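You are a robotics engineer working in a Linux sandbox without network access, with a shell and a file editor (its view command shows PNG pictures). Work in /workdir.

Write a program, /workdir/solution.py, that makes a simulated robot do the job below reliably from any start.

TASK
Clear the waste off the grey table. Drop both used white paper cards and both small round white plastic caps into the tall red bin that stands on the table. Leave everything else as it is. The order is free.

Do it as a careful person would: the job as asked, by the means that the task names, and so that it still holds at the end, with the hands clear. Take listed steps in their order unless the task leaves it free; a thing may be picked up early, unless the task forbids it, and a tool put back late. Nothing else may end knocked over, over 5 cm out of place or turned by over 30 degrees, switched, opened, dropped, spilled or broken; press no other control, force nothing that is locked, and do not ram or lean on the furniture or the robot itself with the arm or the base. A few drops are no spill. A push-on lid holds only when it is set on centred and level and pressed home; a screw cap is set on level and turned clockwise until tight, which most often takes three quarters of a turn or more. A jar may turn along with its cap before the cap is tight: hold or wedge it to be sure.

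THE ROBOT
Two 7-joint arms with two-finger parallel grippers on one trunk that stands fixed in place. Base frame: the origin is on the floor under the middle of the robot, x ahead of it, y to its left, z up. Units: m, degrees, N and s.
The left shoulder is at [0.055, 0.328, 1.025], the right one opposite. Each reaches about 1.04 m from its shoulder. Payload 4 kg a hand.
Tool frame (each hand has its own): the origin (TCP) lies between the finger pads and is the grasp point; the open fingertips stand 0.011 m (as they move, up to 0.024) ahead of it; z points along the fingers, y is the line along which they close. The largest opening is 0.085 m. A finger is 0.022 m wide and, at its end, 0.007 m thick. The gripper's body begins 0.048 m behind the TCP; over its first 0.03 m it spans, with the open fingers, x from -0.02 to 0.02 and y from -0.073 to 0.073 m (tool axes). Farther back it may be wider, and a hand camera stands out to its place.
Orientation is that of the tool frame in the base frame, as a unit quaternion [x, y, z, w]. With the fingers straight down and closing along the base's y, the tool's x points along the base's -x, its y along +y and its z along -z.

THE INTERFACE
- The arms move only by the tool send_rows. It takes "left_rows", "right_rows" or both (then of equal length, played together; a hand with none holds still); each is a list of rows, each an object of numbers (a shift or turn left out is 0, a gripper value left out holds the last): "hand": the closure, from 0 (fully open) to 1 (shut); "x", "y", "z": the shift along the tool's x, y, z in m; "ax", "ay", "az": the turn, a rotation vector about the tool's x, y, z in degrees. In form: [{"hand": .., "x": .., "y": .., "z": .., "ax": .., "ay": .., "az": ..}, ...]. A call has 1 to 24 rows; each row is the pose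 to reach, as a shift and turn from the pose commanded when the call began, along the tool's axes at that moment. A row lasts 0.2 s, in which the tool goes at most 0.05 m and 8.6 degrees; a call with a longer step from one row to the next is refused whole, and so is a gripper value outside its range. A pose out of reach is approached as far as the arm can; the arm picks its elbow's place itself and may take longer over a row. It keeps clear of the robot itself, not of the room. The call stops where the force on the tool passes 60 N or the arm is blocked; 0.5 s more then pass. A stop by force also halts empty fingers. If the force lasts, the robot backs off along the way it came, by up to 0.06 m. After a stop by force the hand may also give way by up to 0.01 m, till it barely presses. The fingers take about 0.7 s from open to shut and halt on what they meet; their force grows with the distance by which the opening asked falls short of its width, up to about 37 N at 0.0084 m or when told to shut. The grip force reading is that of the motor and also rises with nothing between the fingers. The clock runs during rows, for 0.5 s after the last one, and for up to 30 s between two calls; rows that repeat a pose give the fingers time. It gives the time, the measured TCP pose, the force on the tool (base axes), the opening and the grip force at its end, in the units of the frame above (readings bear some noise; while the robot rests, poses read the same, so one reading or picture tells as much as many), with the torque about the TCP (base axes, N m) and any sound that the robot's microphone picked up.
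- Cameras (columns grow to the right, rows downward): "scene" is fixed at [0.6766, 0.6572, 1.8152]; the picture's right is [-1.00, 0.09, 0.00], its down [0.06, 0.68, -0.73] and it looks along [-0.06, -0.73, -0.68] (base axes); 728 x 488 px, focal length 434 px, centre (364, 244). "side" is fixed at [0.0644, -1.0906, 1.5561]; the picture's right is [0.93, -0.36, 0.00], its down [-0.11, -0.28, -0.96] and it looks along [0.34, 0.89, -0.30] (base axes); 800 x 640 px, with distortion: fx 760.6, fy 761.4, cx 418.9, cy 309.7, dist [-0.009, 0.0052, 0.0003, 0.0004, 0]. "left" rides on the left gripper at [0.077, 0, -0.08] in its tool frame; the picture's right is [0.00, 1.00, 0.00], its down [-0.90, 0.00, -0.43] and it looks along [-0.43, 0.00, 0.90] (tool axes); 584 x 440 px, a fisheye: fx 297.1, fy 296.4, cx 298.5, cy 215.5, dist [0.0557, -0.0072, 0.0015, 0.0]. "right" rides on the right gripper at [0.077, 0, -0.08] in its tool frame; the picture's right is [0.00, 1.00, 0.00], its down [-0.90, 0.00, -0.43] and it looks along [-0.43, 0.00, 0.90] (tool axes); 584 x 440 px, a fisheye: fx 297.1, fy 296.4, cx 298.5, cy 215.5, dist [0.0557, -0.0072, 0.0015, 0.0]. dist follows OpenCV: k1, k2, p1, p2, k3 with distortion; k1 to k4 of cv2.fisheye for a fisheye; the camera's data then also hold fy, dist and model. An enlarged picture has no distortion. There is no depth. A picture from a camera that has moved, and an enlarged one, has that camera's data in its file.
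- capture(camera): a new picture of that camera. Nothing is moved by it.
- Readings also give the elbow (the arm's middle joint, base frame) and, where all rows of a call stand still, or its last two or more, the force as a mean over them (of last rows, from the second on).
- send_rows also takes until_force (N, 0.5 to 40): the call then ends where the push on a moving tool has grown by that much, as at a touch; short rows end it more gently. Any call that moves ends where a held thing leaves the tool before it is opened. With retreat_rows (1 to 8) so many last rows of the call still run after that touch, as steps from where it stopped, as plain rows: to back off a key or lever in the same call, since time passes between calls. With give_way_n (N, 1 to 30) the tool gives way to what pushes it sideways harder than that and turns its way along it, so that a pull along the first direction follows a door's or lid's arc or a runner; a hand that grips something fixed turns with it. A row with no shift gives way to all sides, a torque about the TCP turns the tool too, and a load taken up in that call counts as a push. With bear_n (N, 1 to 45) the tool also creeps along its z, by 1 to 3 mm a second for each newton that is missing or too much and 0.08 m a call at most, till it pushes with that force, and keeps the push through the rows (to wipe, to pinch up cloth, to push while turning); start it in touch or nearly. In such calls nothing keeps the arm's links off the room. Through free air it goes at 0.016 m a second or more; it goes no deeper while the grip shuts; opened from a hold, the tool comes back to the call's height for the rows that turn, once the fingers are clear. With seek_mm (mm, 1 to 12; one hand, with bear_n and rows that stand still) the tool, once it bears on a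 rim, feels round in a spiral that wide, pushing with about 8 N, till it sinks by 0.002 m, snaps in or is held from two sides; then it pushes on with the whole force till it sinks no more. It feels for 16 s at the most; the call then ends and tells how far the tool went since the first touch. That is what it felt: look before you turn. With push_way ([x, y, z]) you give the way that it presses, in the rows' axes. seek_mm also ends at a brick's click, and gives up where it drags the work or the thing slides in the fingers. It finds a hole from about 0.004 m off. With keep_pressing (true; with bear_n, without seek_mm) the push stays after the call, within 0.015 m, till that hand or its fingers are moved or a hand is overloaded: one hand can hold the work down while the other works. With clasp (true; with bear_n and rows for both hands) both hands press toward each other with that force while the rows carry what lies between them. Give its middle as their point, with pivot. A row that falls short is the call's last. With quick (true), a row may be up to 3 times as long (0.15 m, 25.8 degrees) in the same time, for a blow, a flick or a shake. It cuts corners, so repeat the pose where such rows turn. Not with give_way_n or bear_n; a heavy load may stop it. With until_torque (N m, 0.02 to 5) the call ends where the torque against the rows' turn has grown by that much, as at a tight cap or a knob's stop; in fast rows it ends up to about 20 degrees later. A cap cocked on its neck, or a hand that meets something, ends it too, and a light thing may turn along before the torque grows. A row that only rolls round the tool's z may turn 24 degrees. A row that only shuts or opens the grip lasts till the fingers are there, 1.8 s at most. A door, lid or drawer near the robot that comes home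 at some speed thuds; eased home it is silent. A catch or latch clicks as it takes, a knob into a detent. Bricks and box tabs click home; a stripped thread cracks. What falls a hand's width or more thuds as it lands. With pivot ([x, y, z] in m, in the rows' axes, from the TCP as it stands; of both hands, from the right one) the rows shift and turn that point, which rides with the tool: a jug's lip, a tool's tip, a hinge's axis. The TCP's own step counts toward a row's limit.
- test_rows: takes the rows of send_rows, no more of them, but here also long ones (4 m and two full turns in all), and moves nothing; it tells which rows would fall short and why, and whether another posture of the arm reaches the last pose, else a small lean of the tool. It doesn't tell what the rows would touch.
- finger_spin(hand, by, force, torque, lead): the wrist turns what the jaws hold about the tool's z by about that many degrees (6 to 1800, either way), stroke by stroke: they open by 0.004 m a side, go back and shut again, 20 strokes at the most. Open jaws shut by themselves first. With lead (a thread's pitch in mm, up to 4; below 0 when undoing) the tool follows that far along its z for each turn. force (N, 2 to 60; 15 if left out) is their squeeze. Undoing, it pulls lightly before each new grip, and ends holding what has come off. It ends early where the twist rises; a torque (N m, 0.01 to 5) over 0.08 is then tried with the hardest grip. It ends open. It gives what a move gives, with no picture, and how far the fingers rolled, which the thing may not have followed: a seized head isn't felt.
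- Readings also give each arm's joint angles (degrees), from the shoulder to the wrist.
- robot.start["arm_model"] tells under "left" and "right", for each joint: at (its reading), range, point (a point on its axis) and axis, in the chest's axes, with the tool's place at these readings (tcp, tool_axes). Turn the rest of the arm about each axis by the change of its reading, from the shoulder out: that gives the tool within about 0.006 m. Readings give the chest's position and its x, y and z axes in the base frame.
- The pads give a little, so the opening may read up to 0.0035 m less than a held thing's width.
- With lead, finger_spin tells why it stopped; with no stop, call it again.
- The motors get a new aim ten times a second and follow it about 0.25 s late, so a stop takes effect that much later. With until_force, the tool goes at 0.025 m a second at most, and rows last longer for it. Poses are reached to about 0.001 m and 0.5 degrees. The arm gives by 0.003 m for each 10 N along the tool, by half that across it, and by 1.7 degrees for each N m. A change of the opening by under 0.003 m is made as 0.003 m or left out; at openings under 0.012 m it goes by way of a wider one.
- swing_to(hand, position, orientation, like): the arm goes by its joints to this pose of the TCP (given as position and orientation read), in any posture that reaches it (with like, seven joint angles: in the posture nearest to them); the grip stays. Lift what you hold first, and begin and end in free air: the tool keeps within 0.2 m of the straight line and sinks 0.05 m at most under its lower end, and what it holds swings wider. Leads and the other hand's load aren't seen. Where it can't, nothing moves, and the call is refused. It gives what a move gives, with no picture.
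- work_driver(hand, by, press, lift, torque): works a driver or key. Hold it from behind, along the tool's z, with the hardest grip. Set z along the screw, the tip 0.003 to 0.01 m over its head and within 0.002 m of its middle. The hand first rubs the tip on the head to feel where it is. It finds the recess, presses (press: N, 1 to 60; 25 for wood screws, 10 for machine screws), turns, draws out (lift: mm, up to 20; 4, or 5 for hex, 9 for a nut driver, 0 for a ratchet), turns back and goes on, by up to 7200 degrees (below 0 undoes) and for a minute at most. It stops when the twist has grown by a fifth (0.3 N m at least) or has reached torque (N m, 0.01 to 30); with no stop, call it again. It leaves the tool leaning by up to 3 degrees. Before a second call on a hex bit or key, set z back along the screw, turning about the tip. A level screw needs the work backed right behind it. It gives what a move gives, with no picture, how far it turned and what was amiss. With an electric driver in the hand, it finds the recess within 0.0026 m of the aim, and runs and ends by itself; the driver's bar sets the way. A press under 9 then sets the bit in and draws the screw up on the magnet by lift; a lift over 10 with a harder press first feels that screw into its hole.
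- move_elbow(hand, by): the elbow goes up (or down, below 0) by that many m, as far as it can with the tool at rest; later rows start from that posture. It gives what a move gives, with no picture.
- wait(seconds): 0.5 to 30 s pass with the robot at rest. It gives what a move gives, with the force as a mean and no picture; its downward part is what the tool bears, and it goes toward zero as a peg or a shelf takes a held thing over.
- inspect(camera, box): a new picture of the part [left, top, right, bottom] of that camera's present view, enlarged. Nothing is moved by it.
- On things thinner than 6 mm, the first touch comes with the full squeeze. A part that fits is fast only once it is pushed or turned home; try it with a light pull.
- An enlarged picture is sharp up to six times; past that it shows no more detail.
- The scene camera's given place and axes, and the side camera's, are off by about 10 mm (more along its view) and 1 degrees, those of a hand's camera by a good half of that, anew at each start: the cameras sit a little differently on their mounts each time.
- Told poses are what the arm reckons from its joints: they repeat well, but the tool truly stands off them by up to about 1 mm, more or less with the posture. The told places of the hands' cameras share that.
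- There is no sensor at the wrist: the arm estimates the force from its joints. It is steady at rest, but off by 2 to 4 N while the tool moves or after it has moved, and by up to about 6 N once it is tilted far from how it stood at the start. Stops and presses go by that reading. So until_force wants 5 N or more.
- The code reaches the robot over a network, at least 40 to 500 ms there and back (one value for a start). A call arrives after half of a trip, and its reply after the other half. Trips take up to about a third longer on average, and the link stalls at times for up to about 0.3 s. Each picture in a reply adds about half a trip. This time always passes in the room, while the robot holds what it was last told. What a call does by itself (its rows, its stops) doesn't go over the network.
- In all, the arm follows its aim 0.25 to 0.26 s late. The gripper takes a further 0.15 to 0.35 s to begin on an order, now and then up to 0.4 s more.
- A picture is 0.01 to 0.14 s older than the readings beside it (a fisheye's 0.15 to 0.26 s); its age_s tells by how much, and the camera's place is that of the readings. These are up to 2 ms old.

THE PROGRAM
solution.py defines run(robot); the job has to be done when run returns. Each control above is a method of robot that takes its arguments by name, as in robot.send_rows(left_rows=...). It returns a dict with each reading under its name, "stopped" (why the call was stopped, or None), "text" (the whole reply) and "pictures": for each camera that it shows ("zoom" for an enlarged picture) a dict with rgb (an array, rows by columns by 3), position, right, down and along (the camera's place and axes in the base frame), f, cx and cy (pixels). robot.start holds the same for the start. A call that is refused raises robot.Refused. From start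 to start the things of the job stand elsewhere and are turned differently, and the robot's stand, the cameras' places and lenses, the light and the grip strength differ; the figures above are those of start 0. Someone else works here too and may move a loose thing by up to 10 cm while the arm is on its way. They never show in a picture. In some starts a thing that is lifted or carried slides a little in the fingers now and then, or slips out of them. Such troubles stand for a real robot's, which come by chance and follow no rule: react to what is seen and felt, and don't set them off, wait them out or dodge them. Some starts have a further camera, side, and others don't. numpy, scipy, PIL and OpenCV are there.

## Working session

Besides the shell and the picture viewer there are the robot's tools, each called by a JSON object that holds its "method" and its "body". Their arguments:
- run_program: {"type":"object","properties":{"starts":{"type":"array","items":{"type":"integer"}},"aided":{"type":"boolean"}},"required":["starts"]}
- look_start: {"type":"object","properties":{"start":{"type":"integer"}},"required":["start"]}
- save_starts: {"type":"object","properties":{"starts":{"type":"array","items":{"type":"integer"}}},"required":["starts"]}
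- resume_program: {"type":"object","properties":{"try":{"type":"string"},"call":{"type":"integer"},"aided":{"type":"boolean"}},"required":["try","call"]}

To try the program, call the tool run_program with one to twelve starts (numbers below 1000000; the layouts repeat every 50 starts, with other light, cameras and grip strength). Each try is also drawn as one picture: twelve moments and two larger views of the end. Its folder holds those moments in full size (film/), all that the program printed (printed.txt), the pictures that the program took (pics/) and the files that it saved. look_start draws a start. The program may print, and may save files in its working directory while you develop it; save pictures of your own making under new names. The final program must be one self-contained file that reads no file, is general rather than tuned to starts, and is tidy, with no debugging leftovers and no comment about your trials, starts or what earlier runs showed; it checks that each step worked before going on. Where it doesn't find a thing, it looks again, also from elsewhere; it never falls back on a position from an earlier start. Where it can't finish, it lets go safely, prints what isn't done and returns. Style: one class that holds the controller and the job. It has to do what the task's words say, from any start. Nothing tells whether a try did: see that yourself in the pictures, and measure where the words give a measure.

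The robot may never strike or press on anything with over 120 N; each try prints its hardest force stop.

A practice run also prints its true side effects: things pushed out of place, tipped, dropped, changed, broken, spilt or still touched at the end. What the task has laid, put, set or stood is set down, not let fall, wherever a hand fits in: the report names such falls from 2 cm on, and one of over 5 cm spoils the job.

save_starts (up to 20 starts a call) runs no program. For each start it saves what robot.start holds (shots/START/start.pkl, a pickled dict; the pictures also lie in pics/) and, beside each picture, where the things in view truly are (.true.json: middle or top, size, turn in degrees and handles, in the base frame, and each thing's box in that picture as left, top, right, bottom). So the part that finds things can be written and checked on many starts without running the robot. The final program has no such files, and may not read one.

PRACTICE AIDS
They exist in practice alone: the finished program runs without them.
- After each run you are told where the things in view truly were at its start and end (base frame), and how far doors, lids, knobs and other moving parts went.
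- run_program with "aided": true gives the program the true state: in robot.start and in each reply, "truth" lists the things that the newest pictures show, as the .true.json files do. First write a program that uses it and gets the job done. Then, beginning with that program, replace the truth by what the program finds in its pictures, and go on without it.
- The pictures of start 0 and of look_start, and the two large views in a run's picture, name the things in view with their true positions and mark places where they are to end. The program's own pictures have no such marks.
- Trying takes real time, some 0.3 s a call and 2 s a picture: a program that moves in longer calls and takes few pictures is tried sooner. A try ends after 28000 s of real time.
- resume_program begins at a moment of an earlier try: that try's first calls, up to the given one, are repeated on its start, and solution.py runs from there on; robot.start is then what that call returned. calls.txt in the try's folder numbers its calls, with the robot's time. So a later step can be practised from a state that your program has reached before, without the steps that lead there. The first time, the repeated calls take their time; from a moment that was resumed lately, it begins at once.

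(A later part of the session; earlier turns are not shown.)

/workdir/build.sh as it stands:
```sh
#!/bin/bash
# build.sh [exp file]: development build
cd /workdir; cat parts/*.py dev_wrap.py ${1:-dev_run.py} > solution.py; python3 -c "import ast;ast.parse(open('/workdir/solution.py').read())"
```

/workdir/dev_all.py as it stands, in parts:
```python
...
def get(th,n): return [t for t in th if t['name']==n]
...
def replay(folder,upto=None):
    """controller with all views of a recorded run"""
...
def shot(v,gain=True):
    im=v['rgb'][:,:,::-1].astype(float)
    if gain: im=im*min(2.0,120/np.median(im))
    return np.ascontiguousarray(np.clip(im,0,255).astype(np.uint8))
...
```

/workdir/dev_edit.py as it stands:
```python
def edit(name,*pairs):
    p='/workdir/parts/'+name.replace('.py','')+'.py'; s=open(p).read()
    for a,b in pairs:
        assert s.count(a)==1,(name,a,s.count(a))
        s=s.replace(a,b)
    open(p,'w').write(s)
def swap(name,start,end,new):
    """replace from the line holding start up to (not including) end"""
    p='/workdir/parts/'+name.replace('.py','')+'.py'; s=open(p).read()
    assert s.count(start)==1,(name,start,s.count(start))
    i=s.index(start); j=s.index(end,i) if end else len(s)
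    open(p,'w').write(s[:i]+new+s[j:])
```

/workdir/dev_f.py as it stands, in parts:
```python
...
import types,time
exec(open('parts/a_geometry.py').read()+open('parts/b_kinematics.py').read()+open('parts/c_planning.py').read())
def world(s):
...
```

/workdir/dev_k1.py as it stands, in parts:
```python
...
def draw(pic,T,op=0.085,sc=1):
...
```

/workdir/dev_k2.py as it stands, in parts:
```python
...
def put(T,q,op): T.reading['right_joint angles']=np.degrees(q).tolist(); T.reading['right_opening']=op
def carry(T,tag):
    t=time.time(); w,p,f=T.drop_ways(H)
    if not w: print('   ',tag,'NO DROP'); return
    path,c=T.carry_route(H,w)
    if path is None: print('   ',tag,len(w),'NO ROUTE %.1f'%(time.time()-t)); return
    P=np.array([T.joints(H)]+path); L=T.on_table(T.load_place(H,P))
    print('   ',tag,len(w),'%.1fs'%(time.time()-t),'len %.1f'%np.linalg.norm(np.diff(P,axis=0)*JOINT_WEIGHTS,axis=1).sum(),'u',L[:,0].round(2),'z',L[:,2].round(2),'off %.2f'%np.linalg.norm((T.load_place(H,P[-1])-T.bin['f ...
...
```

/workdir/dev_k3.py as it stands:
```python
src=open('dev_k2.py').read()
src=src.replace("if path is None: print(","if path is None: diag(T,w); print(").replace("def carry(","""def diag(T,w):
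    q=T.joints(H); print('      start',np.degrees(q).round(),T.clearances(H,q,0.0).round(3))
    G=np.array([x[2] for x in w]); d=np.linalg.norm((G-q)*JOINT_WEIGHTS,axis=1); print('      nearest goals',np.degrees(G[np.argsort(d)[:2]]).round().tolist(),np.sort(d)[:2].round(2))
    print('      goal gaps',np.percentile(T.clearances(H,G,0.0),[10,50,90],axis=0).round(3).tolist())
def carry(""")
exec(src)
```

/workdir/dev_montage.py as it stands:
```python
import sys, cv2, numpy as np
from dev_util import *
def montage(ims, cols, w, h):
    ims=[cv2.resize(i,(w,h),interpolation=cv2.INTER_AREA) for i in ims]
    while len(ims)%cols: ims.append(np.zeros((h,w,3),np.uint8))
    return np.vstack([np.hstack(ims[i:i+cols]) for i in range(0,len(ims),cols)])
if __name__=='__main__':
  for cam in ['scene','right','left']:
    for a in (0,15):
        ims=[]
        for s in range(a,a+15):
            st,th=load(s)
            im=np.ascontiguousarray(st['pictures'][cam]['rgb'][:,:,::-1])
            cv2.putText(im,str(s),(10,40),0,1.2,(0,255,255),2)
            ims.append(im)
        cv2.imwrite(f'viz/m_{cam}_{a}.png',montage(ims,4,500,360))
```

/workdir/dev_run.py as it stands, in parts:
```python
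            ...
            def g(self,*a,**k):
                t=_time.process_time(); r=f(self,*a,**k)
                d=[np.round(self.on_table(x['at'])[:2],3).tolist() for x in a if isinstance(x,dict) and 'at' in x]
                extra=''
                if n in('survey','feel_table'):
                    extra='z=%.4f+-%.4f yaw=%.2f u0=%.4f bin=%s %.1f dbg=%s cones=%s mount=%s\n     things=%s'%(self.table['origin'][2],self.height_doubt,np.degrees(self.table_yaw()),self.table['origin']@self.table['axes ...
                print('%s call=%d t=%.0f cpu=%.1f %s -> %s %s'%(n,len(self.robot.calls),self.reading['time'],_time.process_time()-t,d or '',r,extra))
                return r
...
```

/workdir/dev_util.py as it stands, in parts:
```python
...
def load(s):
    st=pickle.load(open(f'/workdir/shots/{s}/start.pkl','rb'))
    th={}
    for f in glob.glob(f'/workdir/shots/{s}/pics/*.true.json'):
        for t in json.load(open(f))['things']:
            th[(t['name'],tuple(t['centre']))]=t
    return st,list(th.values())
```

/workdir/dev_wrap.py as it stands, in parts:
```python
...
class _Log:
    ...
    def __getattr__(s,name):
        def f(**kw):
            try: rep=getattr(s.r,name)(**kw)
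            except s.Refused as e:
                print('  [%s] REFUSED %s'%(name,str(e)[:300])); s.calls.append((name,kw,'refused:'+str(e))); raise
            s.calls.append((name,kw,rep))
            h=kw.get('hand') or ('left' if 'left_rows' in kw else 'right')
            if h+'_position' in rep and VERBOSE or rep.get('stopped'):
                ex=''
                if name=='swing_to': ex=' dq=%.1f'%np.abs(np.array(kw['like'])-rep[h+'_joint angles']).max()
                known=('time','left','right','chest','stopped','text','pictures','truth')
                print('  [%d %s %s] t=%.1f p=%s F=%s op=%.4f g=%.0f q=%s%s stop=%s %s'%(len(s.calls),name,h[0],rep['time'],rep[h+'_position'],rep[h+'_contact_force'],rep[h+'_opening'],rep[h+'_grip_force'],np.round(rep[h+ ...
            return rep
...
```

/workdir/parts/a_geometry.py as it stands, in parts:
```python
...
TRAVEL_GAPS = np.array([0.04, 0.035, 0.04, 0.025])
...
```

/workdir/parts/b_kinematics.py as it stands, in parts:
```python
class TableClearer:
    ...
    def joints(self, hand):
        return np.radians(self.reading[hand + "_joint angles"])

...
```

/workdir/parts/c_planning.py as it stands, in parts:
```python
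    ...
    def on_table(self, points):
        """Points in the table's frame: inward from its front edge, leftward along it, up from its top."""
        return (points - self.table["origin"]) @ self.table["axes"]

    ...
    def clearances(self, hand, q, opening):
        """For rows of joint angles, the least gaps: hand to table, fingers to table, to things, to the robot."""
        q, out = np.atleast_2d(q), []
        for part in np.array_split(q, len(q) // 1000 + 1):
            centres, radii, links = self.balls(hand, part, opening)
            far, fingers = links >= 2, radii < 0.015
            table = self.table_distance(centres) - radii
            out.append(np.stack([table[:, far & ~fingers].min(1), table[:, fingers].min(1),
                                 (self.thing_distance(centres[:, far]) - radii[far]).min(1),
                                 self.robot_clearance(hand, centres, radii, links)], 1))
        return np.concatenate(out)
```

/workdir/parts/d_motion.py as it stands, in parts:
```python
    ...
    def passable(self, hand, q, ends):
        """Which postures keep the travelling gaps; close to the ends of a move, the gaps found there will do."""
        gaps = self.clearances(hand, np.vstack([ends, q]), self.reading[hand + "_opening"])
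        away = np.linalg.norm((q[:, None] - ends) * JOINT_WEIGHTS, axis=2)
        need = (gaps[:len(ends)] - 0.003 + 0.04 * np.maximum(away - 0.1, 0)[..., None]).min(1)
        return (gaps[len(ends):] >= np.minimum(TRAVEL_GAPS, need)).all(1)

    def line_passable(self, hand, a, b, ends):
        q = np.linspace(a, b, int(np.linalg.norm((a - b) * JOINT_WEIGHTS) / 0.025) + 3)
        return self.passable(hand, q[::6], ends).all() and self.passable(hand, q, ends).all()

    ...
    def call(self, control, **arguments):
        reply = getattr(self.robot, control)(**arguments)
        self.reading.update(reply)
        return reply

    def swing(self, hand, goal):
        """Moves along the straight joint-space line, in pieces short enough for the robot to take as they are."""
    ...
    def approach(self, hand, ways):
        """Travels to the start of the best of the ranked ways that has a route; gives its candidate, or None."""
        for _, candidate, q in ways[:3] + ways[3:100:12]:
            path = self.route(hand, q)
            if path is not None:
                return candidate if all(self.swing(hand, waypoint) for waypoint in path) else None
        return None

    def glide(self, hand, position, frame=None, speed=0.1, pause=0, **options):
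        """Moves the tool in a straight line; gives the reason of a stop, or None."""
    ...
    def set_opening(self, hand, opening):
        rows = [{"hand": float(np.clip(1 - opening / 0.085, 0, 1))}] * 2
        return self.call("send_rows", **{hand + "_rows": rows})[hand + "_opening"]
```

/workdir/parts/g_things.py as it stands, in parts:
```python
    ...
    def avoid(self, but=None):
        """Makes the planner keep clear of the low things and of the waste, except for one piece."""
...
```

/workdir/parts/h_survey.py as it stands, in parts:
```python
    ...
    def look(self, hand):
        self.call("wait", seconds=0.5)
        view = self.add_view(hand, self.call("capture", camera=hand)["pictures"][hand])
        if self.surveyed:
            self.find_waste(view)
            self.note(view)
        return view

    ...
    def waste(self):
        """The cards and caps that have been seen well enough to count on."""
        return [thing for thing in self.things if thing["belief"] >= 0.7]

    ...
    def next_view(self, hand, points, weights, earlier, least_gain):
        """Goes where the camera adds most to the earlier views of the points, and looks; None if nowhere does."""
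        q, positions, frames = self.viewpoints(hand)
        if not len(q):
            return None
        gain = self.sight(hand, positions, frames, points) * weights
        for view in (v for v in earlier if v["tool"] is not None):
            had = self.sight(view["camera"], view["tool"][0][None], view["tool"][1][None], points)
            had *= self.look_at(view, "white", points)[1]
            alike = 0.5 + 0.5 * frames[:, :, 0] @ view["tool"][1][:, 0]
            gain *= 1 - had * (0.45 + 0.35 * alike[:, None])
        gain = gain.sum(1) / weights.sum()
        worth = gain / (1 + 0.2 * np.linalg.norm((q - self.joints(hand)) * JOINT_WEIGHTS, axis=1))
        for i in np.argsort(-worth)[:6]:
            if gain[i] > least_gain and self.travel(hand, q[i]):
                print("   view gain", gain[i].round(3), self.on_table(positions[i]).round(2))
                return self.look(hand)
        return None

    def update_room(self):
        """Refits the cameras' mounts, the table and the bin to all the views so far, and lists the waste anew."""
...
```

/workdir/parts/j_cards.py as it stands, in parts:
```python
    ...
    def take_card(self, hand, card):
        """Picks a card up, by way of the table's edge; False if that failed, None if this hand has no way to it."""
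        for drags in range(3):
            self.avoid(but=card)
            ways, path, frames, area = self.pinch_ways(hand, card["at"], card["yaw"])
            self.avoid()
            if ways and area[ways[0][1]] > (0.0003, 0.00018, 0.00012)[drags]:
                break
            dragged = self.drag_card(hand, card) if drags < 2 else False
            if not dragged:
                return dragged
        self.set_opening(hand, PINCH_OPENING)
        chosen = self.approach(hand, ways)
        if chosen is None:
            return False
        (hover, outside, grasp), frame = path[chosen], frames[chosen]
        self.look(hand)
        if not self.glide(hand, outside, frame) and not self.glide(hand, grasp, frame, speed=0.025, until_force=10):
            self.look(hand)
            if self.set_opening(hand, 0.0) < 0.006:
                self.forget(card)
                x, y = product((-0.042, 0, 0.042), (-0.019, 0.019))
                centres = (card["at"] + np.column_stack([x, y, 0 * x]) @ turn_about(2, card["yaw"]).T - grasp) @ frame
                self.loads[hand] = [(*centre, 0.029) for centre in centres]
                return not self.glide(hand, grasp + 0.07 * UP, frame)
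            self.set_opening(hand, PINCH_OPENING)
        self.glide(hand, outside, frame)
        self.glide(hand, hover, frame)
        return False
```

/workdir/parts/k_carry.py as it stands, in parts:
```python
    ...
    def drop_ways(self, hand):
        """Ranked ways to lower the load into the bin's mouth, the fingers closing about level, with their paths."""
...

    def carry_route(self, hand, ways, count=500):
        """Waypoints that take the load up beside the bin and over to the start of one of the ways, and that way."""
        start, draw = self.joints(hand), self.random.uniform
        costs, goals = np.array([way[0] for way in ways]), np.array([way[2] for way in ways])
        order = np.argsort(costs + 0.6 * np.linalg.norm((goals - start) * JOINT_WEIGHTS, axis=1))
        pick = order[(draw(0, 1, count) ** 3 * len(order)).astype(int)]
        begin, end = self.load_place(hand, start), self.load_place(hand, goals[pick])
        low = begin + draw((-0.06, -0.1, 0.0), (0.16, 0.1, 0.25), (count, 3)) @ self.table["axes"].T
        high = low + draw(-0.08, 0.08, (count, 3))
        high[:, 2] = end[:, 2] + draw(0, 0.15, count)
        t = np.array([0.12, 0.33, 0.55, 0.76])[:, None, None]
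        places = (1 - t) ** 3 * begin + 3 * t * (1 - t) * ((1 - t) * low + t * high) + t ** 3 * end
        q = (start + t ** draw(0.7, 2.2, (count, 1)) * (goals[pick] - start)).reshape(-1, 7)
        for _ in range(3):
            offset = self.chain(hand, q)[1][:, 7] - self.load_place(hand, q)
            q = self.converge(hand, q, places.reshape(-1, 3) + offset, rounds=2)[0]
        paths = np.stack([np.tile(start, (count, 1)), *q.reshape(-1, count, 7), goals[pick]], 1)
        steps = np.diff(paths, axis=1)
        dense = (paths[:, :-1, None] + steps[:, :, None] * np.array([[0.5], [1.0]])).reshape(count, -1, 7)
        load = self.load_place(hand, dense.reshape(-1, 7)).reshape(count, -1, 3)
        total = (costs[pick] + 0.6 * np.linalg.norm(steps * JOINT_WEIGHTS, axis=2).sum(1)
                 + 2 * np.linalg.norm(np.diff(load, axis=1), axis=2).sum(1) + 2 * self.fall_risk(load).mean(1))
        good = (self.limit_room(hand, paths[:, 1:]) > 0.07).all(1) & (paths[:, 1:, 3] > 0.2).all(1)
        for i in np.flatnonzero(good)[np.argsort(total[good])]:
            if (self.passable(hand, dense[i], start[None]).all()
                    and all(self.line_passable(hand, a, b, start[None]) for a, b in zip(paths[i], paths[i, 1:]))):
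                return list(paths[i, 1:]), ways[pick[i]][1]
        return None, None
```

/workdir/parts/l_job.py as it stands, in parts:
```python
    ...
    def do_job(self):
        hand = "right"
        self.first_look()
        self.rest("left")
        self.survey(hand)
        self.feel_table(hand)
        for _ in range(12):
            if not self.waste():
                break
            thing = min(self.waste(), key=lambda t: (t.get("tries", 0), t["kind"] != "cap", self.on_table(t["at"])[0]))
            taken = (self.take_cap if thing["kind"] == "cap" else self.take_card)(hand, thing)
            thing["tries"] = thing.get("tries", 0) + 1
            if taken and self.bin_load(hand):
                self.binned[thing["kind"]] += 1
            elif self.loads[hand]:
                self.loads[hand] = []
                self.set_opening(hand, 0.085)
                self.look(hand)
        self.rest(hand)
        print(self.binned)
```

```bash
cd /workdir && python - <<'E'
from dev_edit import *
edit('k_carry',('''        q = (start + t ** draw(0.7, 2.2, (count, 1)) * (goals[pick] - start)).reshape(-1, 7)
''','''        q = start + t ** draw(0.5, 2.2, (count, 1)) * (goals[pick] - start)
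        q = (q + np.sin(np.pi * t) * self.random.normal(size=(count, 7)) * draw(0, 0.5, (count, 1))).reshape(-1, 7)
'''),('count=500','count=1500'),
('''        for i in np.flatnonzero(good)[np.argsort(total[good])]:
            if (self.passable(hand, dense[i], start[None]).all()
                    and all(self.line_passable(hand, a, b, start[None]) for a, b in zip(paths[i], paths[i, 1:]))):
                return list(paths[i, 1:]), ways[pick[i]][1]
''','''        for batch in np.array_split(np.flatnonzero(good)[np.argsort(total[good])], 15):
            for step in range(dense.shape[1]):
                batch = batch[self.passable(hand, dense[batch, step], start[None])]
            for i in batch[:15]:
                if all(self.line_passable(hand, a, b, start[None]) for a, b in zip(paths[i], paths[i, 1:])):
                    return list(paths[i, 1:]), ways[pick[i]][1]
'''))
edit('dev_k3' if 0 else 'c_planning',("for part in np.array_split(q, len(q) // 1000 + 1):","for part in np.array_split(q, len(q) // 1000 + 1):"))
E
(python dev_k3.py $(seq 0 14) > /tmp/k3a.txt 2>&1 &  python dev_k3.py $(seq 15 29) > /tmp/k3b.txt 2>&1; wait); cat /tmp/k3a.txt /tmp/k3b.txt | cut -c1-200 | grep -B4 "NO \|no \|Error"; cat /tmp/k3?.txt | grep -c risk;  cat /tmp/k3?.txt | grep risk | awk '{print $1,$3,$5,$NF}' | sort -k3 -n | tail -8
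```

```text
    cap 1953 0.7s len 1.6 u [0.08 0.09 0.1  0.13 0.21 0.4 ] z [0.1  0.16 0.28 0.41 0.49 0.49] off 0.00 risk 0.2
      start [-56. -98. -97.  84.   1.  45. -11.] [[0.042 0.063 0.213 0.009]]
      nearest goals [[-104.0, -37.0, -81.0, 63.0, -43.0, 42.0, 36.0], [-105.0, -36.0, -79.0, 63.0, -46.0, 43.0, 5.0]] [1.47 1.48]
      goal gaps [[0.293, 0.558, 0.074, 0.126], [0.366, 0.564, 0.092, 0.139], [0.426, 0.57, 0.108, 0.139]]
    card 2729 NO ROUTE 1.3
--
    cap 3352 0.7s len 1.3 u [0.2  0.2  0.2  0.21 0.23 0.25] z [0.1  0.16 0.3  0.42 0.5  0.49] off 0.00 risk 0.0
      start [ 74.  62.  -1. 123. 135.  94. -93.] [[0.042 0.063 0.04  0.097]]
      nearest goals [[50.0, 17.0, -1.0, 59.0, 68.0, 70.0, -103.0], [48.0, 20.0, -1.0, 54.0, 67.0, 70.0, -101.0]] [1.41 1.43]
      goal gaps [[0.33, 0.568, 0.079, 0.093], [0.402, 0.57, 0.092, 0.139], [0.463, 0.579, 0.107, 0.139]]
    card 3135 NO ROUTE 1.3
--
    cap 3310 0.6s len 1.3 u [0.02 0.07 0.13 0.17 0.2  0.24] z [0.1  0.16 0.29 0.41 0.49 0.49] off 0.00 risk 0.0
      start [ 80.  66. -16.  98. 104. 101. -70.] [[0.042 0.063 0.022 0.047]]
      nearest goals [[64.0, 19.0, -1.0, 56.0, 70.0, 76.0, -35.0], [63.0, 23.0, -1.0, 51.0, 69.0, 75.0, -33.0]] [1.12 1.13]
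      goal gaps [[0.323, 0.529, 0.076, 0.067], [0.386, 0.567, 0.091, 0.139], [0.452, 0.574, 0.11, 0.139]]
    card 3385 NO ROUTE 1.6
      start [-108.  -64.  165.  104.   74.  106.  -82.] [[0.043 0.063 0.027 0.079]]
      nearest goals [[-141.0, -32.0, 131.0, 32.0, 76.0, 99.0, -55.0], [-140.0, -35.0, 134.0, 23.0, 76.0, 98.0, -13.0]] [1.39 1.46]
      goal gaps [[0.321, 0.503, 0.08, 0.081], [0.382, 0.568, 0.1, 0.139], [0.443, 0.577, 0.109, 0.139]]
    card 1564 NO ROUTE 1.0
20 [0.43 0.04 0.  ]
    cap 3499 0.9s len 1.2 u [0.31 0.31 0.31 0.34 0.38 0.43] z [0.1  0.18 0.32 0.44 0.51 0.49] off 0.00 risk 0.2
    cap 3499 1.0s len 1.5 u [0.15 0.18 0.23 0.27 0.32 0.43] z [0.1  0.17 0.3  0.43 0.5  0.49] off 0.00 risk 0.0
   card no goal
--
    cap 2765 0.6s len 1.4 u [0.04 0.08 0.14 0.19 0.24 0.32] z [0.1  0.17 0.3  0.42 0.49 0.49] off 0.00 risk 0.0
      start [ 80.  66. -16.  96. 104. 100. -68.] [[0.042 0.063 0.112 0.039]]
      nearest goals [[53.0, 25.0, -2.0, 46.0, 68.0, 74.0, -65.0], [54.0, 25.0, -1.0, 46.0, 68.0, 73.0, -65.0]] [1.18 1.18]
      goal gaps [[0.307, 0.528, 0.074, 0.096], [0.376, 0.565, 0.09, 0.139], [0.436, 0.571, 0.11, 0.139]]
    card 2993 NO ROUTE 1.5
--
    card 1688 1.0s len 2.8 u [0.02 0.03 0.03 0.06 0.14 0.32] z [0.07 0.16 0.33 0.47 0.56 0.54] off 0.00 risk 0.7
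      start [-104.  -65.  165.  101.   83.  105.  -77.] [[0.042 0.063 0.096 0.059]]
      nearest goals [[-139.0, -37.0, 135.0, 39.0, 98.0, 83.0, -66.0], [-142.0, -34.0, 132.0, 46.0, 98.0, 84.0, 111.0]] [1.26 1.5 ]
      goal gaps [[0.303, 0.539, 0.084, 0.082], [0.362, 0.548, 0.096, 0.139], [0.427, 0.55, 0.111, 0.139]]
    card 1884 NO ROUTE 1.1
113
card 0.8s 2.9 0.4
card 0.9s 2.9 1.1
card 0.6s 3.1 0.6
card 1.0s 3.2 1.8
card 0.7s 3.3 1.1
card 0.9s 3.5 0.1
card 1.3s 3.5 0.6
card 0.8s 3.7 1.4
```

```bash
cd /workdir && cat > dev_k4.py <<'E'
src=open('dev_k2.py').read()
src=src.replace("if path is None: print(","if path is None: diag(T,w); print(").replace("def carry(","""def diag(T,w):
    q=T.joints(H); print('      start',np.degrees(q).round(),T.clearances(H,q,0.0).round(3))
    log=[]; old=T.passable
    def f(h,q,e):
        r=old(h,q,e)
        if len(q): g=T.clearances(h,q,0.0); log.append((len(q),r.sum(),(g[~r]<TRAVEL_GAPS).sum(0).tolist(),np.median(g,0).round(3).tolist()))
        return r
    T.passable=f; T.carry_route(H,w); del T.passable
    for l in log[:6]: print('       ',l)
def carry(""")
exec(src)
E
grep -B12 "NO ROUTE" /tmp/k3?.txt | grep -E "txt-[0-9]+ \[" | cut -c1-40; python dev_k4.py 15 18 2>&1 | cut -c1-200 | grep -B7 "NO ROUTE"
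```

```text
/tmp/k3a.txt-1 [0.31 0.01 0.  ]
/tmp/k3a.txt-2 [ 0.4 -0.1  0. ]
/tmp/k3a.txt-13 [0.39 0.03 0.  ]
/tmp/k3a.txt-14 [ 0.25 -0.02  0.  ]
/tmp/k3b.txt-18 [ 0.4 -0.   0. ]
/tmp/k3b.txt-19 [0.24 0.05 0.  ]
/tmp/k3b.txt-23 [0.4  0.07 0.  ]
/tmp/k3b.txt-24 [0.32 0.02 0.  ]
/tmp/k3b.txt-25 [0.32 0.06 0.  ]
/tmp/k3b.txt-26 [0.32 0.1  0.  ]
```

```bash
cd /workdir && python dev_k4.py 19 14 2>&1 | cut -c1-200 | grep -B7 "NO ROUTE"
```

```text
      start [ 80.  66. -16.  98. 104. 101. -70.] [[0.042 0.063 0.022 0.047]]
        (92, np.int64(0), [1, 0, 92, 48], [0.064, 0.086, 0.003, 0.025])
        (92, np.int64(0), [1, 0, 92, 45], [0.063, 0.084, 0.004, 0.025])
        (92, np.int64(1), [2, 0, 91, 42], [0.066, 0.087, 0.007, 0.026])
        (1, np.int64(0), [0, 0, 1, 0], [0.076, 0.091, 0.019, 0.039])
        (92, np.int64(3), [3, 0, 89, 41], [0.062, 0.081, 0.007, 0.027])
        (3, np.int64(0), [0, 0, 3, 3], [0.1, 0.122, 0.021, 0.007])
    card 3385 NO ROUTE 1.6
      start [-108.  -64.  165.  104.   74.  106.  -82.] [[0.043 0.063 0.027 0.079]]
        (14, np.int64(0), [0, 0, 14, 0], [0.061, 0.074, 0.002, 0.073])
        (14, np.int64(0), [0, 0, 14, 0], [0.061, 0.077, 0.003, 0.065])
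        (14, np.int64(0), [0, 0, 14, 0], [0.059, 0.074, 0.009, 0.068])
        (14, np.int64(0), [0, 0, 14, 0], [0.061, 0.083, 0.003, 0.068])
        (14, np.int64(0), [2, 0, 14, 0], [0.058, 0.081, 0.008, 0.07])
        (14, np.int64(0), [2, 0, 14, 0], [0.055, 0.086, 0.012, 0.068])
    card 1564 NO ROUTE 1.0
--
      start [ 74.  62.  -1. 123. 135.  94. -93.] [[0.042 0.063 0.04  0.097]]
        (94, np.int64(0), [0, 0, 94, 0], [0.067, 0.085, 0.022, 0.101])
        (94, np.int64(0), [0, 0, 94, 0], [0.065, 0.084, 0.025, 0.1])
        (94, np.int64(6), [0, 0, 88, 0], [0.066, 0.083, 0.026, 0.098])
        (6, np.int64(0), [0, 0, 6, 0], [0.094, 0.11, 0.036, 0.095])
        (94, np.int64(9), [4, 0, 85, 0], [0.064, 0.082, 0.029, 0.097])
        (9, np.int64(3), [0, 0, 6, 0], [0.07, 0.089, 0.036, 0.098])
    card 3135 NO ROUTE 1.7
```

```bash
cd /workdir && python - <<'E'
from dev_edit import *
edit('k_carry',('''        low = begin + draw((-0.06, -0.1, 0.0), (0.16, 0.1, 0.25), (count, 3)) @ self.table["axes"].T
''','''        low = begin + draw((-0.2, -0.2, 0.0), (0.2, 0.2, 0.25), (count, 3)) @ self.table["axes"].T
'''),('count=1500','count=2000'))
open('parts/k_carry.py','a').write('''
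    def holding(self, hand):
        return self.reading[hand + "_opening"] > 0.001

    def carry(self, hand):
        """Carries the load into the bin's mouth; False if it is lost on the way or there is no way."""
        self.avoid()
        for _ in range(5):
            ways, path, frames = self.drop_ways(hand)
            if not ways or not self.holding(hand):
                break
            waypoints, chosen = self.carry_route(hand, ways)
            if waypoints is None:
                chosen = self.approach(hand, ways)
            elif not all(self.swing(hand, q) and self.holding(hand) for q in waypoints):
                chosen = None
            if chosen is not None and self.holding(hand):
                self.glide(hand, path[chosen][1], frames[chosen])
                return True
        return False

    def bin_load(self, hand):
        """Drops the load into the bin; False if it did not get there."""
        if not self.carry(hand):
            return False
        self.look(hand)
        self.set_opening(hand, 0.06)
        self.loads[hand] = []
        self.call("wait", seconds=0.5)
        self.look(hand)
        return True
''')
edit('j_cards',("if self.set_opening(hand, 0.0) < 0.006:","if self.set_opening(hand, 0.0) < 0.006 and self.holding(hand):"))
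edit('l_job',("if not self.waste():","if not self.waste() or sum(self.binned.values()) == 4:"))
edit('h_survey',('''                print("   view gain", gain[i].round(3), self.on_table(positions[i]).round(2))
''',''))
E
sed -i "s/known=('time'/known=('time'/; s/if h+'_position' in rep and VERBOSE or rep.get('stopped'):/if h+'_position' in rep and VERBOSE or rep.get('heard') or rep.get('stopped') and 'as much as was asked' not in rep['stopped']:/" dev_wrap.py
python dev_k3.py 2 14 19 24 26 0 12 2>&1 | cut -c1-200 | grep "NO \|card"; ./build.sh
```

```text
    card 2729 NO ROUTE 1.7
    card 1435 0.8s len 2.4 u [0.02 0.04 0.07 0.11 0.2  0.4 ] z [0.07 0.16 0.33 0.48 0.56 0.54] off 0.00 risk 0.3
    card 3135 1.2s len 2.3 u [ 0.02 -0.   -0.03 -0.02  0.05  0.22] z [0.07 0.11 0.25 0.42 0.54 0.54] off 0.04 risk 3.0
    card 1385 0.9s len 2.7 u [ 0.02 -0.02 -0.05 -0.02  0.06  0.25] z [0.07 0.11 0.24 0.42 0.54 0.54] off 0.00 risk 3.1
    card 3385 NO ROUTE 1.3
    card 1564 NO ROUTE 0.8
    card 2993 NO ROUTE 1.4
    card 2353 1.0s len 2.3 u [ 0.02 -0.01 -0.03 -0.02  0.07  0.27] z [0.07 0.15 0.29 0.42 0.51 0.54] off 0.06 risk 2.7
    card 1688 1.0s len 5.3 u [ 0.02  0.   -0.02  0.    0.09  0.29] z [0.07 0.16 0.31 0.45 0.53 0.54] off 0.04 risk 1.9
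    card 1884 NO ROUTE 1.1
    card 1939 NO ROUTE 1.2
    card 1425 0.7s len 3.1 u [0.02 0.03 0.05 0.09 0.17 0.35] z [0.07 0.16 0.31 0.45 0.53 0.54] off 0.00 risk 0.5
    card 4335 0.9s len 2.8 u [0.02 0.02 0.03 0.06 0.14 0.32] z [0.07 0.15 0.31 0.47 0.56 0.54] off 0.00 risk 0.7
    card 3066 0.7s len 3.4 u [0.03 0.02 0.02 0.04 0.12 0.32] z [0.07 0.14 0.28 0.44 0.55 0.54] off 0.00 risk 1.0
```

{"method": "run_program", "body": {"starts": [3,5,7]}}

```text
start 3: the program ran to its end; ended at 345 s after 160 calls; force stops 0; side effects: none; picture: runs/008_start3/film.png
truly, at the start (base frame, m): blanking cap middle [0.519, -0.248, 0.85], turned -54.0 degrees; scrap bin middle [0.799, -0.044, 1.05], turned 82.0 degrees; blanking cap middle [0.62, -0.266, 0.85], turned -22.0 degrees; route card middle [0.53, 0.1, 0.841], turned -90.0 degrees; route card middle [0.53, -0.06, 0.841], turned -86.0 degrees; measuring jug middle [0.6, -0.43, 0.912], turned 20.0 degrees; rubber stamp middle [0.56, 0.27, 0.879], turned -90.0 degrees; bottle cap middle [0.77, -0.3, 1.023], turned -90.0 degrees; ink pad middle [0.71, 0.25, 0.848], turned -180.0 degrees
truly, at the end (base frame, m): blanking cap middle [0.874, 0.042, 0.854], turned -115.0 degrees; scrap bin middle [0.799, -0.044, 1.05], turned 82.0 degrees; blanking cap middle [0.821, -0.028, 0.854], turned -84.0 degrees; route card middle [0.746, -0.124, 0.845], turned -8.0 degrees; route card middle [0.783, -0.017, 0.858], turned 60.0 degrees
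ble call=37 t=103 cpu=2.0  -> None z=0.8395+-0.0005 yaw=-0.13 u0=0.4514 bin=[ 0.798 -0.046] -8.6 dbg=[4.5 0.8 4.2 0.9] cones=[[0.772, -0.303], [0.585, -0.437]] mount=[ 0.003   0.0053 -0.0014 -0.0067  0.0007 -0.0007]
     things=[('card', [0.531, 0.098], 2.0), ('card', [0.531, -0.062], 2.0), ('cap', [0.519, -0.249], 2.0), ('cap', [0.621, -0.268], 2.0), ('card', [0.9, -0.672], 0.7)]
seen_again call=42 t=115 cpu=0.2 [[0.069, -0.251]] -> True 
seen_again call=45 t=119 cpu=0.2 [[0.069, -0.251]] -> True 
take_cap call=48 t=126 cpu=2.6 [[0.069, -0.251]] -> True 
  [57 send_rows r] t=141.5 p=[0.7841, -0.052, 1.3026] F=[-0.6, -4.5, 4.1] op=0.0605 g=0 q=[20, 27, -2, 56, 0, 35, 0] stop=None {'heard': 'thud'}
bin_load call=60 t=144 cpu=0.7  -> True 
seen_again call=66 t=160 cpu=0.3 [[0.169, -0.268]] -> True 
seen_again call=69 t=164 cpu=0.2 [[0.169, -0.268]] -> True 
take_cap call=72 t=172 cpu=3.2 [[0.169, -0.268]] -> True 
  [81 send_rows r] t=187.7 p=[0.7873, -0.0559, 1.3011] F=[-0.9, -3.9, 3.8] op=0.0605 g=0 q=[-6, 36, -40, 46, -1, 45, 26] stop=None {'heard': 'thud'}
bin_load call=84 t=190 cpu=0.8  -> True 
seen_again call=90 t=206 cpu=0.2 [[0.078, 0.097]] -> True 
  [94 send_rows r] t=216.1 p=[0.4728, 0.0987, 0.8968] F=[-1.4, 1.3, 0.3] op=0.0728 g=0 q=[31, 50, -34, 64, 27, 72, -33] stop=stopped in row 3 (right hand): the held thing left the tool; the commanded pose is now the measured one 
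seen_again call=97 t=219 cpu=0.1 [[0.025, 0.096]] -> True 
drag_card call=97 t=219 cpu=2.7 [[0.025, 0.096]] -> True 
take_card call=108 t=241 cpu=3.0 [[0.025, 0.096]] -> True 
  [117 send_rows r] t=261.4 p=[0.7747, -0.0666, 1.3188] F=[-0.9, -4.3, 2.1] op=0.0605 g=0 q=[33, 29, 47, 67, 90, -53, -105] stop=None {'heard': 'thud'}
bin_load call=120 t=264 cpu=1.2  -> True 
seen_again call=126 t=278 cpu=0.2 [[0.08, -0.062]] -> True 
  [130 send_rows r] t=287.4 p=[0.4687, -0.0623, 0.8969] F=[-0.8, 0.0, -0.5] op=0.0756 g=0 q=[62, 38, 47, 92, 149, -63, -33] stop=stopped in row 3 (right hand): the held thing left the tool; the commanded pose is now the measured one 
seen_again call=133 t=290 cpu=0.2 [[0.024, -0.065]] -> True 
drag_card call=133 t=290 cpu=2.3 [[0.024, -0.065]] -> True 
take_card call=145 t=317 cpu=2.9 [[0.024, -0.065]] -> True 
  [154 send_rows r] t=333.5 p=[0.7639, -0.0255, 1.346] F=[-1.1, -3.4, 3.2] op=0.0598 g=0 q=[26, 21, 3, 67, 8, 17, -154] stop=None {'heard': 'thud'}
bin_load call=157 t=336 cpu=1.0  -> True 
rest call=160 t=345 cpu=0.1  -> True 
{'cap': 2, 'card': 2}

start 5: the program ran to its end; ended at 315 s after 160 calls; force stops 0; side effects: none; picture: runs/008_start5/film.png
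truly, at the start (base frame, m): blanking cap middle [0.361, -0.675, 0.85], turned -84.0 degrees; scrap bin middle [0.599, -0.616, 1.05], turned 43.0 degrees; blanking cap middle [0.25, -0.653, 0.85], turned -75.0 degrees; route card middle [0.438, -0.373, 0.841], turned -134.0 degrees; route card middle [0.303, -0.482, 0.841], turned 26.0 degrees; rubber stamp middle [0.622, -0.24, 0.879], turned -135.0 degrees
truly, at the end (base frame, m): blanking cap middle [0.605, -0.722, 0.863], turned -55.0 degrees; scrap bin middle [0.599, -0.616, 1.05], turned 43.0 degrees; blanking cap middle [0.681, -0.638, 0.854], turned 96.0 degrees; route card middle [0.655, -0.624, 0.862], turned 142.0 degrees; route card middle [0.564, -0.655, 0.845], turned -104.0 degrees; measuring jug middle [0.156, -0.764, 0.912], turned -25.0 degrees; bottle cap middle [0.368, -0.792, 1.023], turned -135.0 degrees; gear oil bottle middle [0.368, -0.792, 0.934], turned -135.0 degrees; rusty washer middle [0.005, -0.928, 0.845], turned 135.0 degrees; scrap tin middle [-0.014, -0.933, 0.865], turned 135.0 degrees; rusty washer middle [-0.028, -0.919, 0.845], turned 135.0 degrees
e call=33 t=84 cpu=3.1  -> None z=0.8394+-0.0005 yaw=-44.96 u0=0.5022 bin=[ 0.603 -0.619] 43.1 dbg=[4.9 1.  2.3 0.5] cones=[[0.368, -0.793], [0.143, -0.759]] mount=[ 0.006   0.0051 -0.0109 -0.0062  0.0012 -0.0008]
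     things=[('card', [0.304, -0.482], 2.0), ('card', [0.438, -0.373], 2.0), ('cap', [0.25, -0.654], 2.0), ('cap', [0.361, -0.676], 2.0), ('card', [0.905, -0.256], 0.5)]
seen_again call=39 t=97 cpu=0.2 [[0.136, -0.284]] -> True 
seen_again call=42 t=100 cpu=0.2 [[0.136, -0.284]] -> True 
take_cap call=45 t=106 cpu=2.5 [[0.136, -0.284]] -> True 
  [54 send_rows r] t=120.5 p=[0.5899, -0.618, 1.2701] F=[0.5, 0.2, -3.2] op=0.0608 g=0 q=[-42, 11, -1, 74, -31, 55, 42] stop=None {'heard': 'thud'}
bin_load call=57 t=123 cpu=0.9  -> True 
seen_again call=65 t=143 cpu=0.3 [[0.232, -0.221]] -> True 
seen_again call=68 t=146 cpu=0.2 [[0.232, -0.221]] -> True 
take_cap call=71 t=153 cpu=3.6 [[0.232, -0.221]] -> True 
  [80 send_rows r] t=170.3 p=[0.591, -0.6174, 1.2694] F=[1.2, 0.1, -4.0] op=0.0605 g=0 q=[-40, 11, 0, 73, -31, 55, 42] stop=None {'heard': 'thud'}
bin_load call=83 t=172 cpu=0.8  -> True 
seen_again call=89 t=195 cpu=0.2 [[0.054, -0.125]] -> True 
  [93 send_rows r] t=203.3 p=[0.2673, -0.4655, 0.8876] F=[2.4, 0.2, -4.2] op=0.0744 g=0 q=[-83, 40, -79, 124, 39, 67, 143] stop=stopped in row 2 (right hand): the held thing left the tool; the commanded pose is now the measured one 
seen_again call=96 t=206 cpu=0.2 [[0.024, -0.122]] -> True 
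drag_card call=96 t=206 cpu=12.5 [[0.024, -0.122]] -> True 
take_card call=110 t=234 cpu=12.9 [[0.024, -0.122]] -> True 
  [119 send_rows r] t=251.5 p=[0.5614, -0.5749, 1.308] F=[2.9, -1.3, -3.4] op=0.0600 g=0 q=[-2, 0, 6, 89, 51, 47, -60] stop=None {'heard': 'thud'}
bin_load call=122 t=254 cpu=1.5  -> True 
seen_again call=128 t=266 cpu=0.2 [[0.07, 0.048]] -> True 
  [132 send_rows r] t=273.9 p=[0.4022, -0.3375, 0.8966] F=[2.0, -0.3, -5.0] op=0.0739 g=0 q=[-1, 16, 1, 119, 0, 45, -73] stop=stopped in row 3 (right hand): the held thing left the tool; the commanded pose is now the measured one 
seen_again call=135 t=276 cpu=0.1 [[0.027, 0.051]] -> True 
drag_card call=135 t=276 cpu=3.5 [[0.027, 0.051]] -> True 
take_card call=146 t=293 cpu=4.0 [[0.027, 0.051]] -> True 
  [155 send_rows r] t=308.0 p=[0.5455, -0.5901, 1.3052] F=[1.9, -1.2, -3.2] op=0.0605 g=0 q=[84, -30, 66, 80, 59, 70, -38] stop=None {'heard': 'thud'}
bin_load call=158 t=310 cpu=1.6  -> True 
rest call=160 t=315 cpu=0.2  -> True 
{'cap': 2, 'card': 2}

start 7: the program ran to its end; ended at 282 s after 142 calls; force stops 0; side effects: none; picture: runs/008_start7/film.png
truly, at the start (base frame, m): blanking cap middle [0.547, -0.153, 0.85], turned 178.0 degrees; scrap bin middle [0.832, 0.08, 1.05], turned -87.0 degrees; blanking cap middle [0.806, -0.14, 0.85], turned 4.0 degrees; route card middle [0.559, 0.152, 0.841], turned -125.0 degrees; route card middle [0.607, 0.005, 0.841], turned 77.0 degrees; measuring jug middle [0.6, -0.43, 0.912], turned 20.0 degrees; rubber stamp middle [0.6, 0.361, 0.879], turned -90.0 degrees; bottle cap middle [0.77, -0.3, 1.023], turned -90.0 degrees
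truly, at the end (base frame, m): blanking cap middle [0.564, -0.206, 0.85], turned -176.0 degrees; scrap bin middle [0.832, 0.08, 1.05], turned -87.0 degrees; blanking cap middle [0.918, 0.126, 0.854], turned 15.0 degrees; route card middle [0.842, 0.092, 0.845], turned -156.0 degrees; route card middle [0.799, 0.039, 0.847], turned -70.0 degrees
  0.0089  0.0026]
     things=[('card', [0.559, 0.152], 2.0), ('card', [0.607, 0.006], 2.0), ('cap', [0.546, -0.151], 2.0), ('cap', [0.806, -0.14], 2.0), ('card', [0.892, -0.688], 0.6)]
feel_table call=31 t=78 cpu=1.7  -> None z=0.8390+-0.0005 yaw=-0.14 u0=0.4514 bin=[0.835 0.084] 3.4 dbg=[4.9 0.9 2.3 0.6] cones=[[0.772, -0.302], [0.585, -0.436]] mount=[ 0.0002  0.0024 -0.0003  0.0067  0.0089  0.0023]
     things=[('card', [0.56, 0.153], 2.0), ('card', [0.607, 0.006], 2.0), ('cap', [0.547, -0.151], 2.0), ('cap', [0.807, -0.14], 2.0), ('card', [0.893, -0.689], 0.6)]
seen_again call=35 t=87 cpu=0.2 [[0.097, -0.154]] -> True 
seen_again call=38 t=90 cpu=0.2 [[0.097, -0.154]] -> False 
take_cap call=39 t=91 cpu=2.4 [[0.097, -0.154]] -> False 
seen_again call=45 t=107 cpu=0.2 [[0.354, -0.141]] -> True 
seen_again call=48 t=110 cpu=0.2 [[0.354, -0.141]] -> True 
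take_cap call=51 t=116 cpu=1.8 [[0.354, -0.141]] -> True 
  [60 send_rows r] t=135.1 p=[0.77, 0.0471, 1.301] F=[-1.9, 0.7, 1.8] op=0.0595 g=0 q=[-136, -36, -134, 47, -49, 45, 25] stop=None {'heard': 'thud'}
bin_load call=63 t=137 cpu=0.6  -> True 
seen_again call=70 t=154 cpu=0.2 [[0.107, 0.151]] -> True 
  [74 send_rows r] t=162.5 p=[0.4688, 0.1428, 0.882] F=[0.3, 0.5, -1.2] op=0.0747 g=0 q=[-116, -56, -136, 57, -36, 78, -63] stop=stopped in row 3 (right hand): the held thing left the tool; the commanded pose is now the measured one 
seen_again call=77 t=165 cpu=0.1 [[0.032, 0.155]] -> True 
drag_card call=77 t=165 cpu=3.8 [[0.032, 0.155]] -> True 
take_card call=90 t=190 cpu=4.5 [[0.032, 0.155]] -> True 
  [99 send_rows r] t=205.4 p=[0.7345, 0.0558, 1.3076] F=[-4.1, 0.9, 1.9] op=0.0605 g=0 q=[20, 34, -46, 62, 92, 53, -75] stop=None {'heard': 'thud'}
bin_load call=102 t=208 cpu=0.8  -> True 
seen_again call=108 t=221 cpu=0.1 [[0.156, 0.004]] -> True 
  [112 send_rows r] t=231.5 p=[0.4715, 0.006, 0.8836] F=[-0.1, 0.2, -1.2] op=0.0752 g=0 q=[64, 44, 45, 84, 147, -66, -42] stop=stopped in row 3 (right hand): the held thing left the tool; the commanded pose is now the measured one 
seen_again call=115 t=234 cpu=0.1 [[0.032, 0.008]] -> True 
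drag_card call=115 t=234 cpu=1.6 [[0.032, 0.008]] -> True 
take_card call=127 t=257 cpu=2.1 [[0.032, 0.008]] -> True 
  [136 send_rows r] t=271.9 p=[0.7389, 0.0695, 1.3496] F=[-2.7, 1.3, 2.3] op=0.0605 g=0 q=[32, 25, 1, 61, 8, 19, -154] stop=None {'heard': 'thud, thud'}
bin_load call=139 t=274 cpu=0.5  -> True 
rest call=142 t=282 cpu=0.1  -> True 
{'cap': 1, 'card': 2}
```

```bash
cd /workdir && cat dev_v.py; python dev_v.py runs/008_start7 6 7 8 9 10 11; grep -c . runs/008_start7/printed.txt; ls runs/008_start7
```

```text
from dev_all import *
import sys
st,calls=pickle.load(open(sys.argv[1]+'/calls.pkl','rb'))
ims=[]
for k,(n,kw,r) in enumerate(calls):
    if n=='capture' and not isinstance(r,str):
        im=shot(r['pictures'][kw['camera']]); cv2.putText(im,'%d/%d'%(len(ims),k+1),(5,25),0,0.8,(0,255,255),2); ims.append(im)
sel=[ims[int(i)] for i in sys.argv[2:]] or ims
n=len(sel); cols=3 if n<=9 else (4 if n<=16 else 6); w=min(584,1900//cols)
cv2.imwrite('viz/a.png',montage(sel,cols,w,w*440//584))
29
calls.pkl
calls.txt
film
film.png
pics
printed.txt
solution.py
```

View /workdir/viz/a.png

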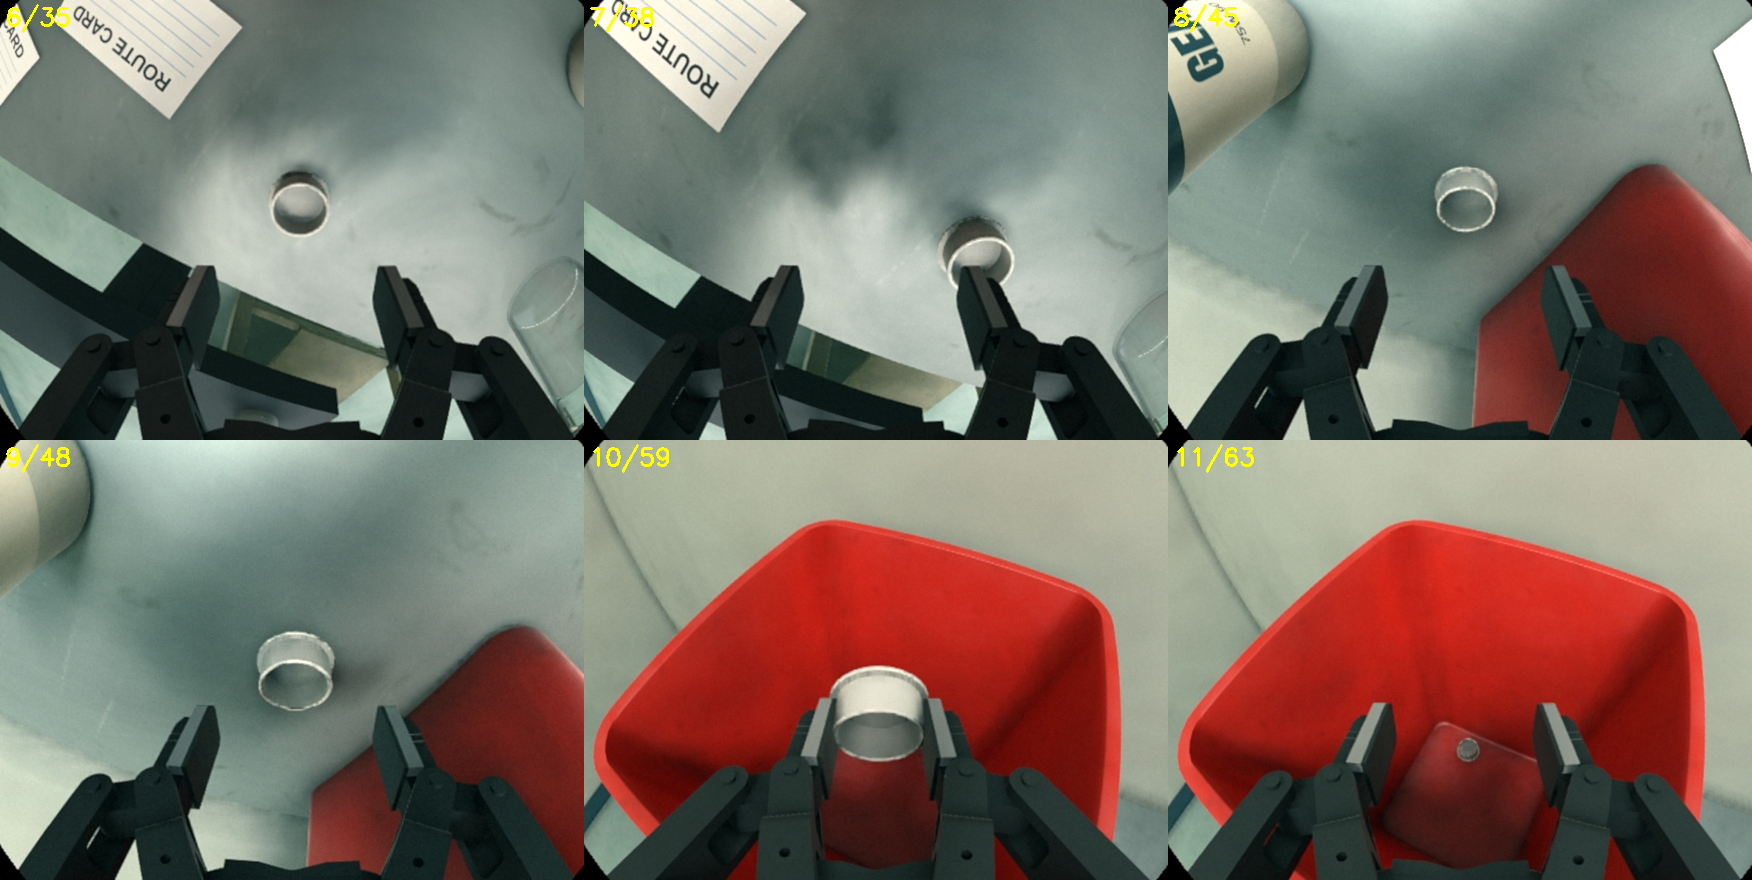

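```bash
cd /workdir && cat > dev_fp.py <<'E'
from dev_all import *
import sys
ims=[]
for f in sys.argv[1:]:
    st,calls=pickle.load(open(f+'/calls.pkl','rb'))
    n=[i for i,c in enumerate(calls) if c[0]=='capture']
    T,th=replay(f,n[5]+1); T.update_room(); T.update_room()
    for v in T.views:
        for s in v.get('seen',[]):
            if s['kind']=='card':
                u=T.on_table(s['at']); 
                if u[0]>0.3 or s['share']<0.75 or s['dbg'][1]<0.9: print(f[-8:],u[:2].round(2),'share %.2f px %.4f'%(s['share'],s['pixel']),np.round(s['dbg'],2))
                if u[0]>0.3:
                    im=shot(v); 
                    for p in s['pixels']: cv2.circle(im,tuple(p.astype(int)),1,(0,0,255),-1)
                    c=s['pixels'].mean(0).astype(int); im=np.pad(im,((80,80),(80,80),(0,0)))[c[1]:c[1]+160,c[0]:c[0]+160]; ims.append(np.ascontiguousarray(im))
cv2.imwrite('viz/a.png',montage(ims,4,400,400))
E
python dev_fp.py runs/008_start{3,5,7} runs/006_start{1,12,19,21}
```

```text
8_start3 [0.08 0.1 ] share 0.61 px 0.0014 [1.   0.93 1.   1.54]
8_start3 [ 0.45 -0.67] share 0.70 px 0.0018 [1.   0.75 0.7  2.1 ]
8_start5 [0.07 0.04] share 0.66 px 0.0019 [0.99 0.97 1.   1.89]
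8_start7 [0.16 0.  ] share 0.73 px 0.0018 [1.01 0.93 1.   1.77]
8_start7 [0.11 0.12] share 0.41 px 0.0016 [1.   0.73 0.64 1.77]
8_start7 [0.2  0.33] share 0.68 px 0.0024 [1.   0.98 0.68 1.87]
6_start1 [0.16 0.48] share 0.45 px 0.0022 [1.   0.91 0.74 1.36]
6_start1 [ 0.08 -0.01] share 0.45 px 0.0020 [1.01 0.95 1.   1.95]
6_start1 [0.01 0.16] share 0.66 px 0.0014 [1.01 0.71 0.66 1.56]
_start12 [ 0.09 -0.05] share 0.50 px 0.0022 [1.   0.97 0.96 2.01]
_start12 [ 0.06 -0.04] share 0.73 px 0.0019 [0.99 0.78 0.73 1.5 ]
_start12 [ 0.07 -0.18] share 0.64 px 0.0017 [1.02 0.95 1.   1.84]
_start12 [ 0.08 -0.04] share 0.50 px 0.0015 [1.   0.94 1.   1.74]
_start19 [ 0.37 -0.24] share 0.64 px 0.0027 [0.96 0.79 0.64 1.71]
_start19 [ 0.52 -0.21] share 0.41 px 0.0039 [1.13 1.   0.67 1.73]
_start19 [0.04 0.15] share 0.57 px 0.0029 [0.99 1.   1.   2.24]
_start19 [0.2  0.48] share 0.50 px 0.0020 [1.   1.   0.79 1.48]
_start19 [ 0.04 -0.01] share 0.61 px 0.0016 [0.99 0.97 1.   1.99]
_start21 [0.08 0.12] share 0.48 px 0.0015 [0.99 0.92 0.91 1.38]
```

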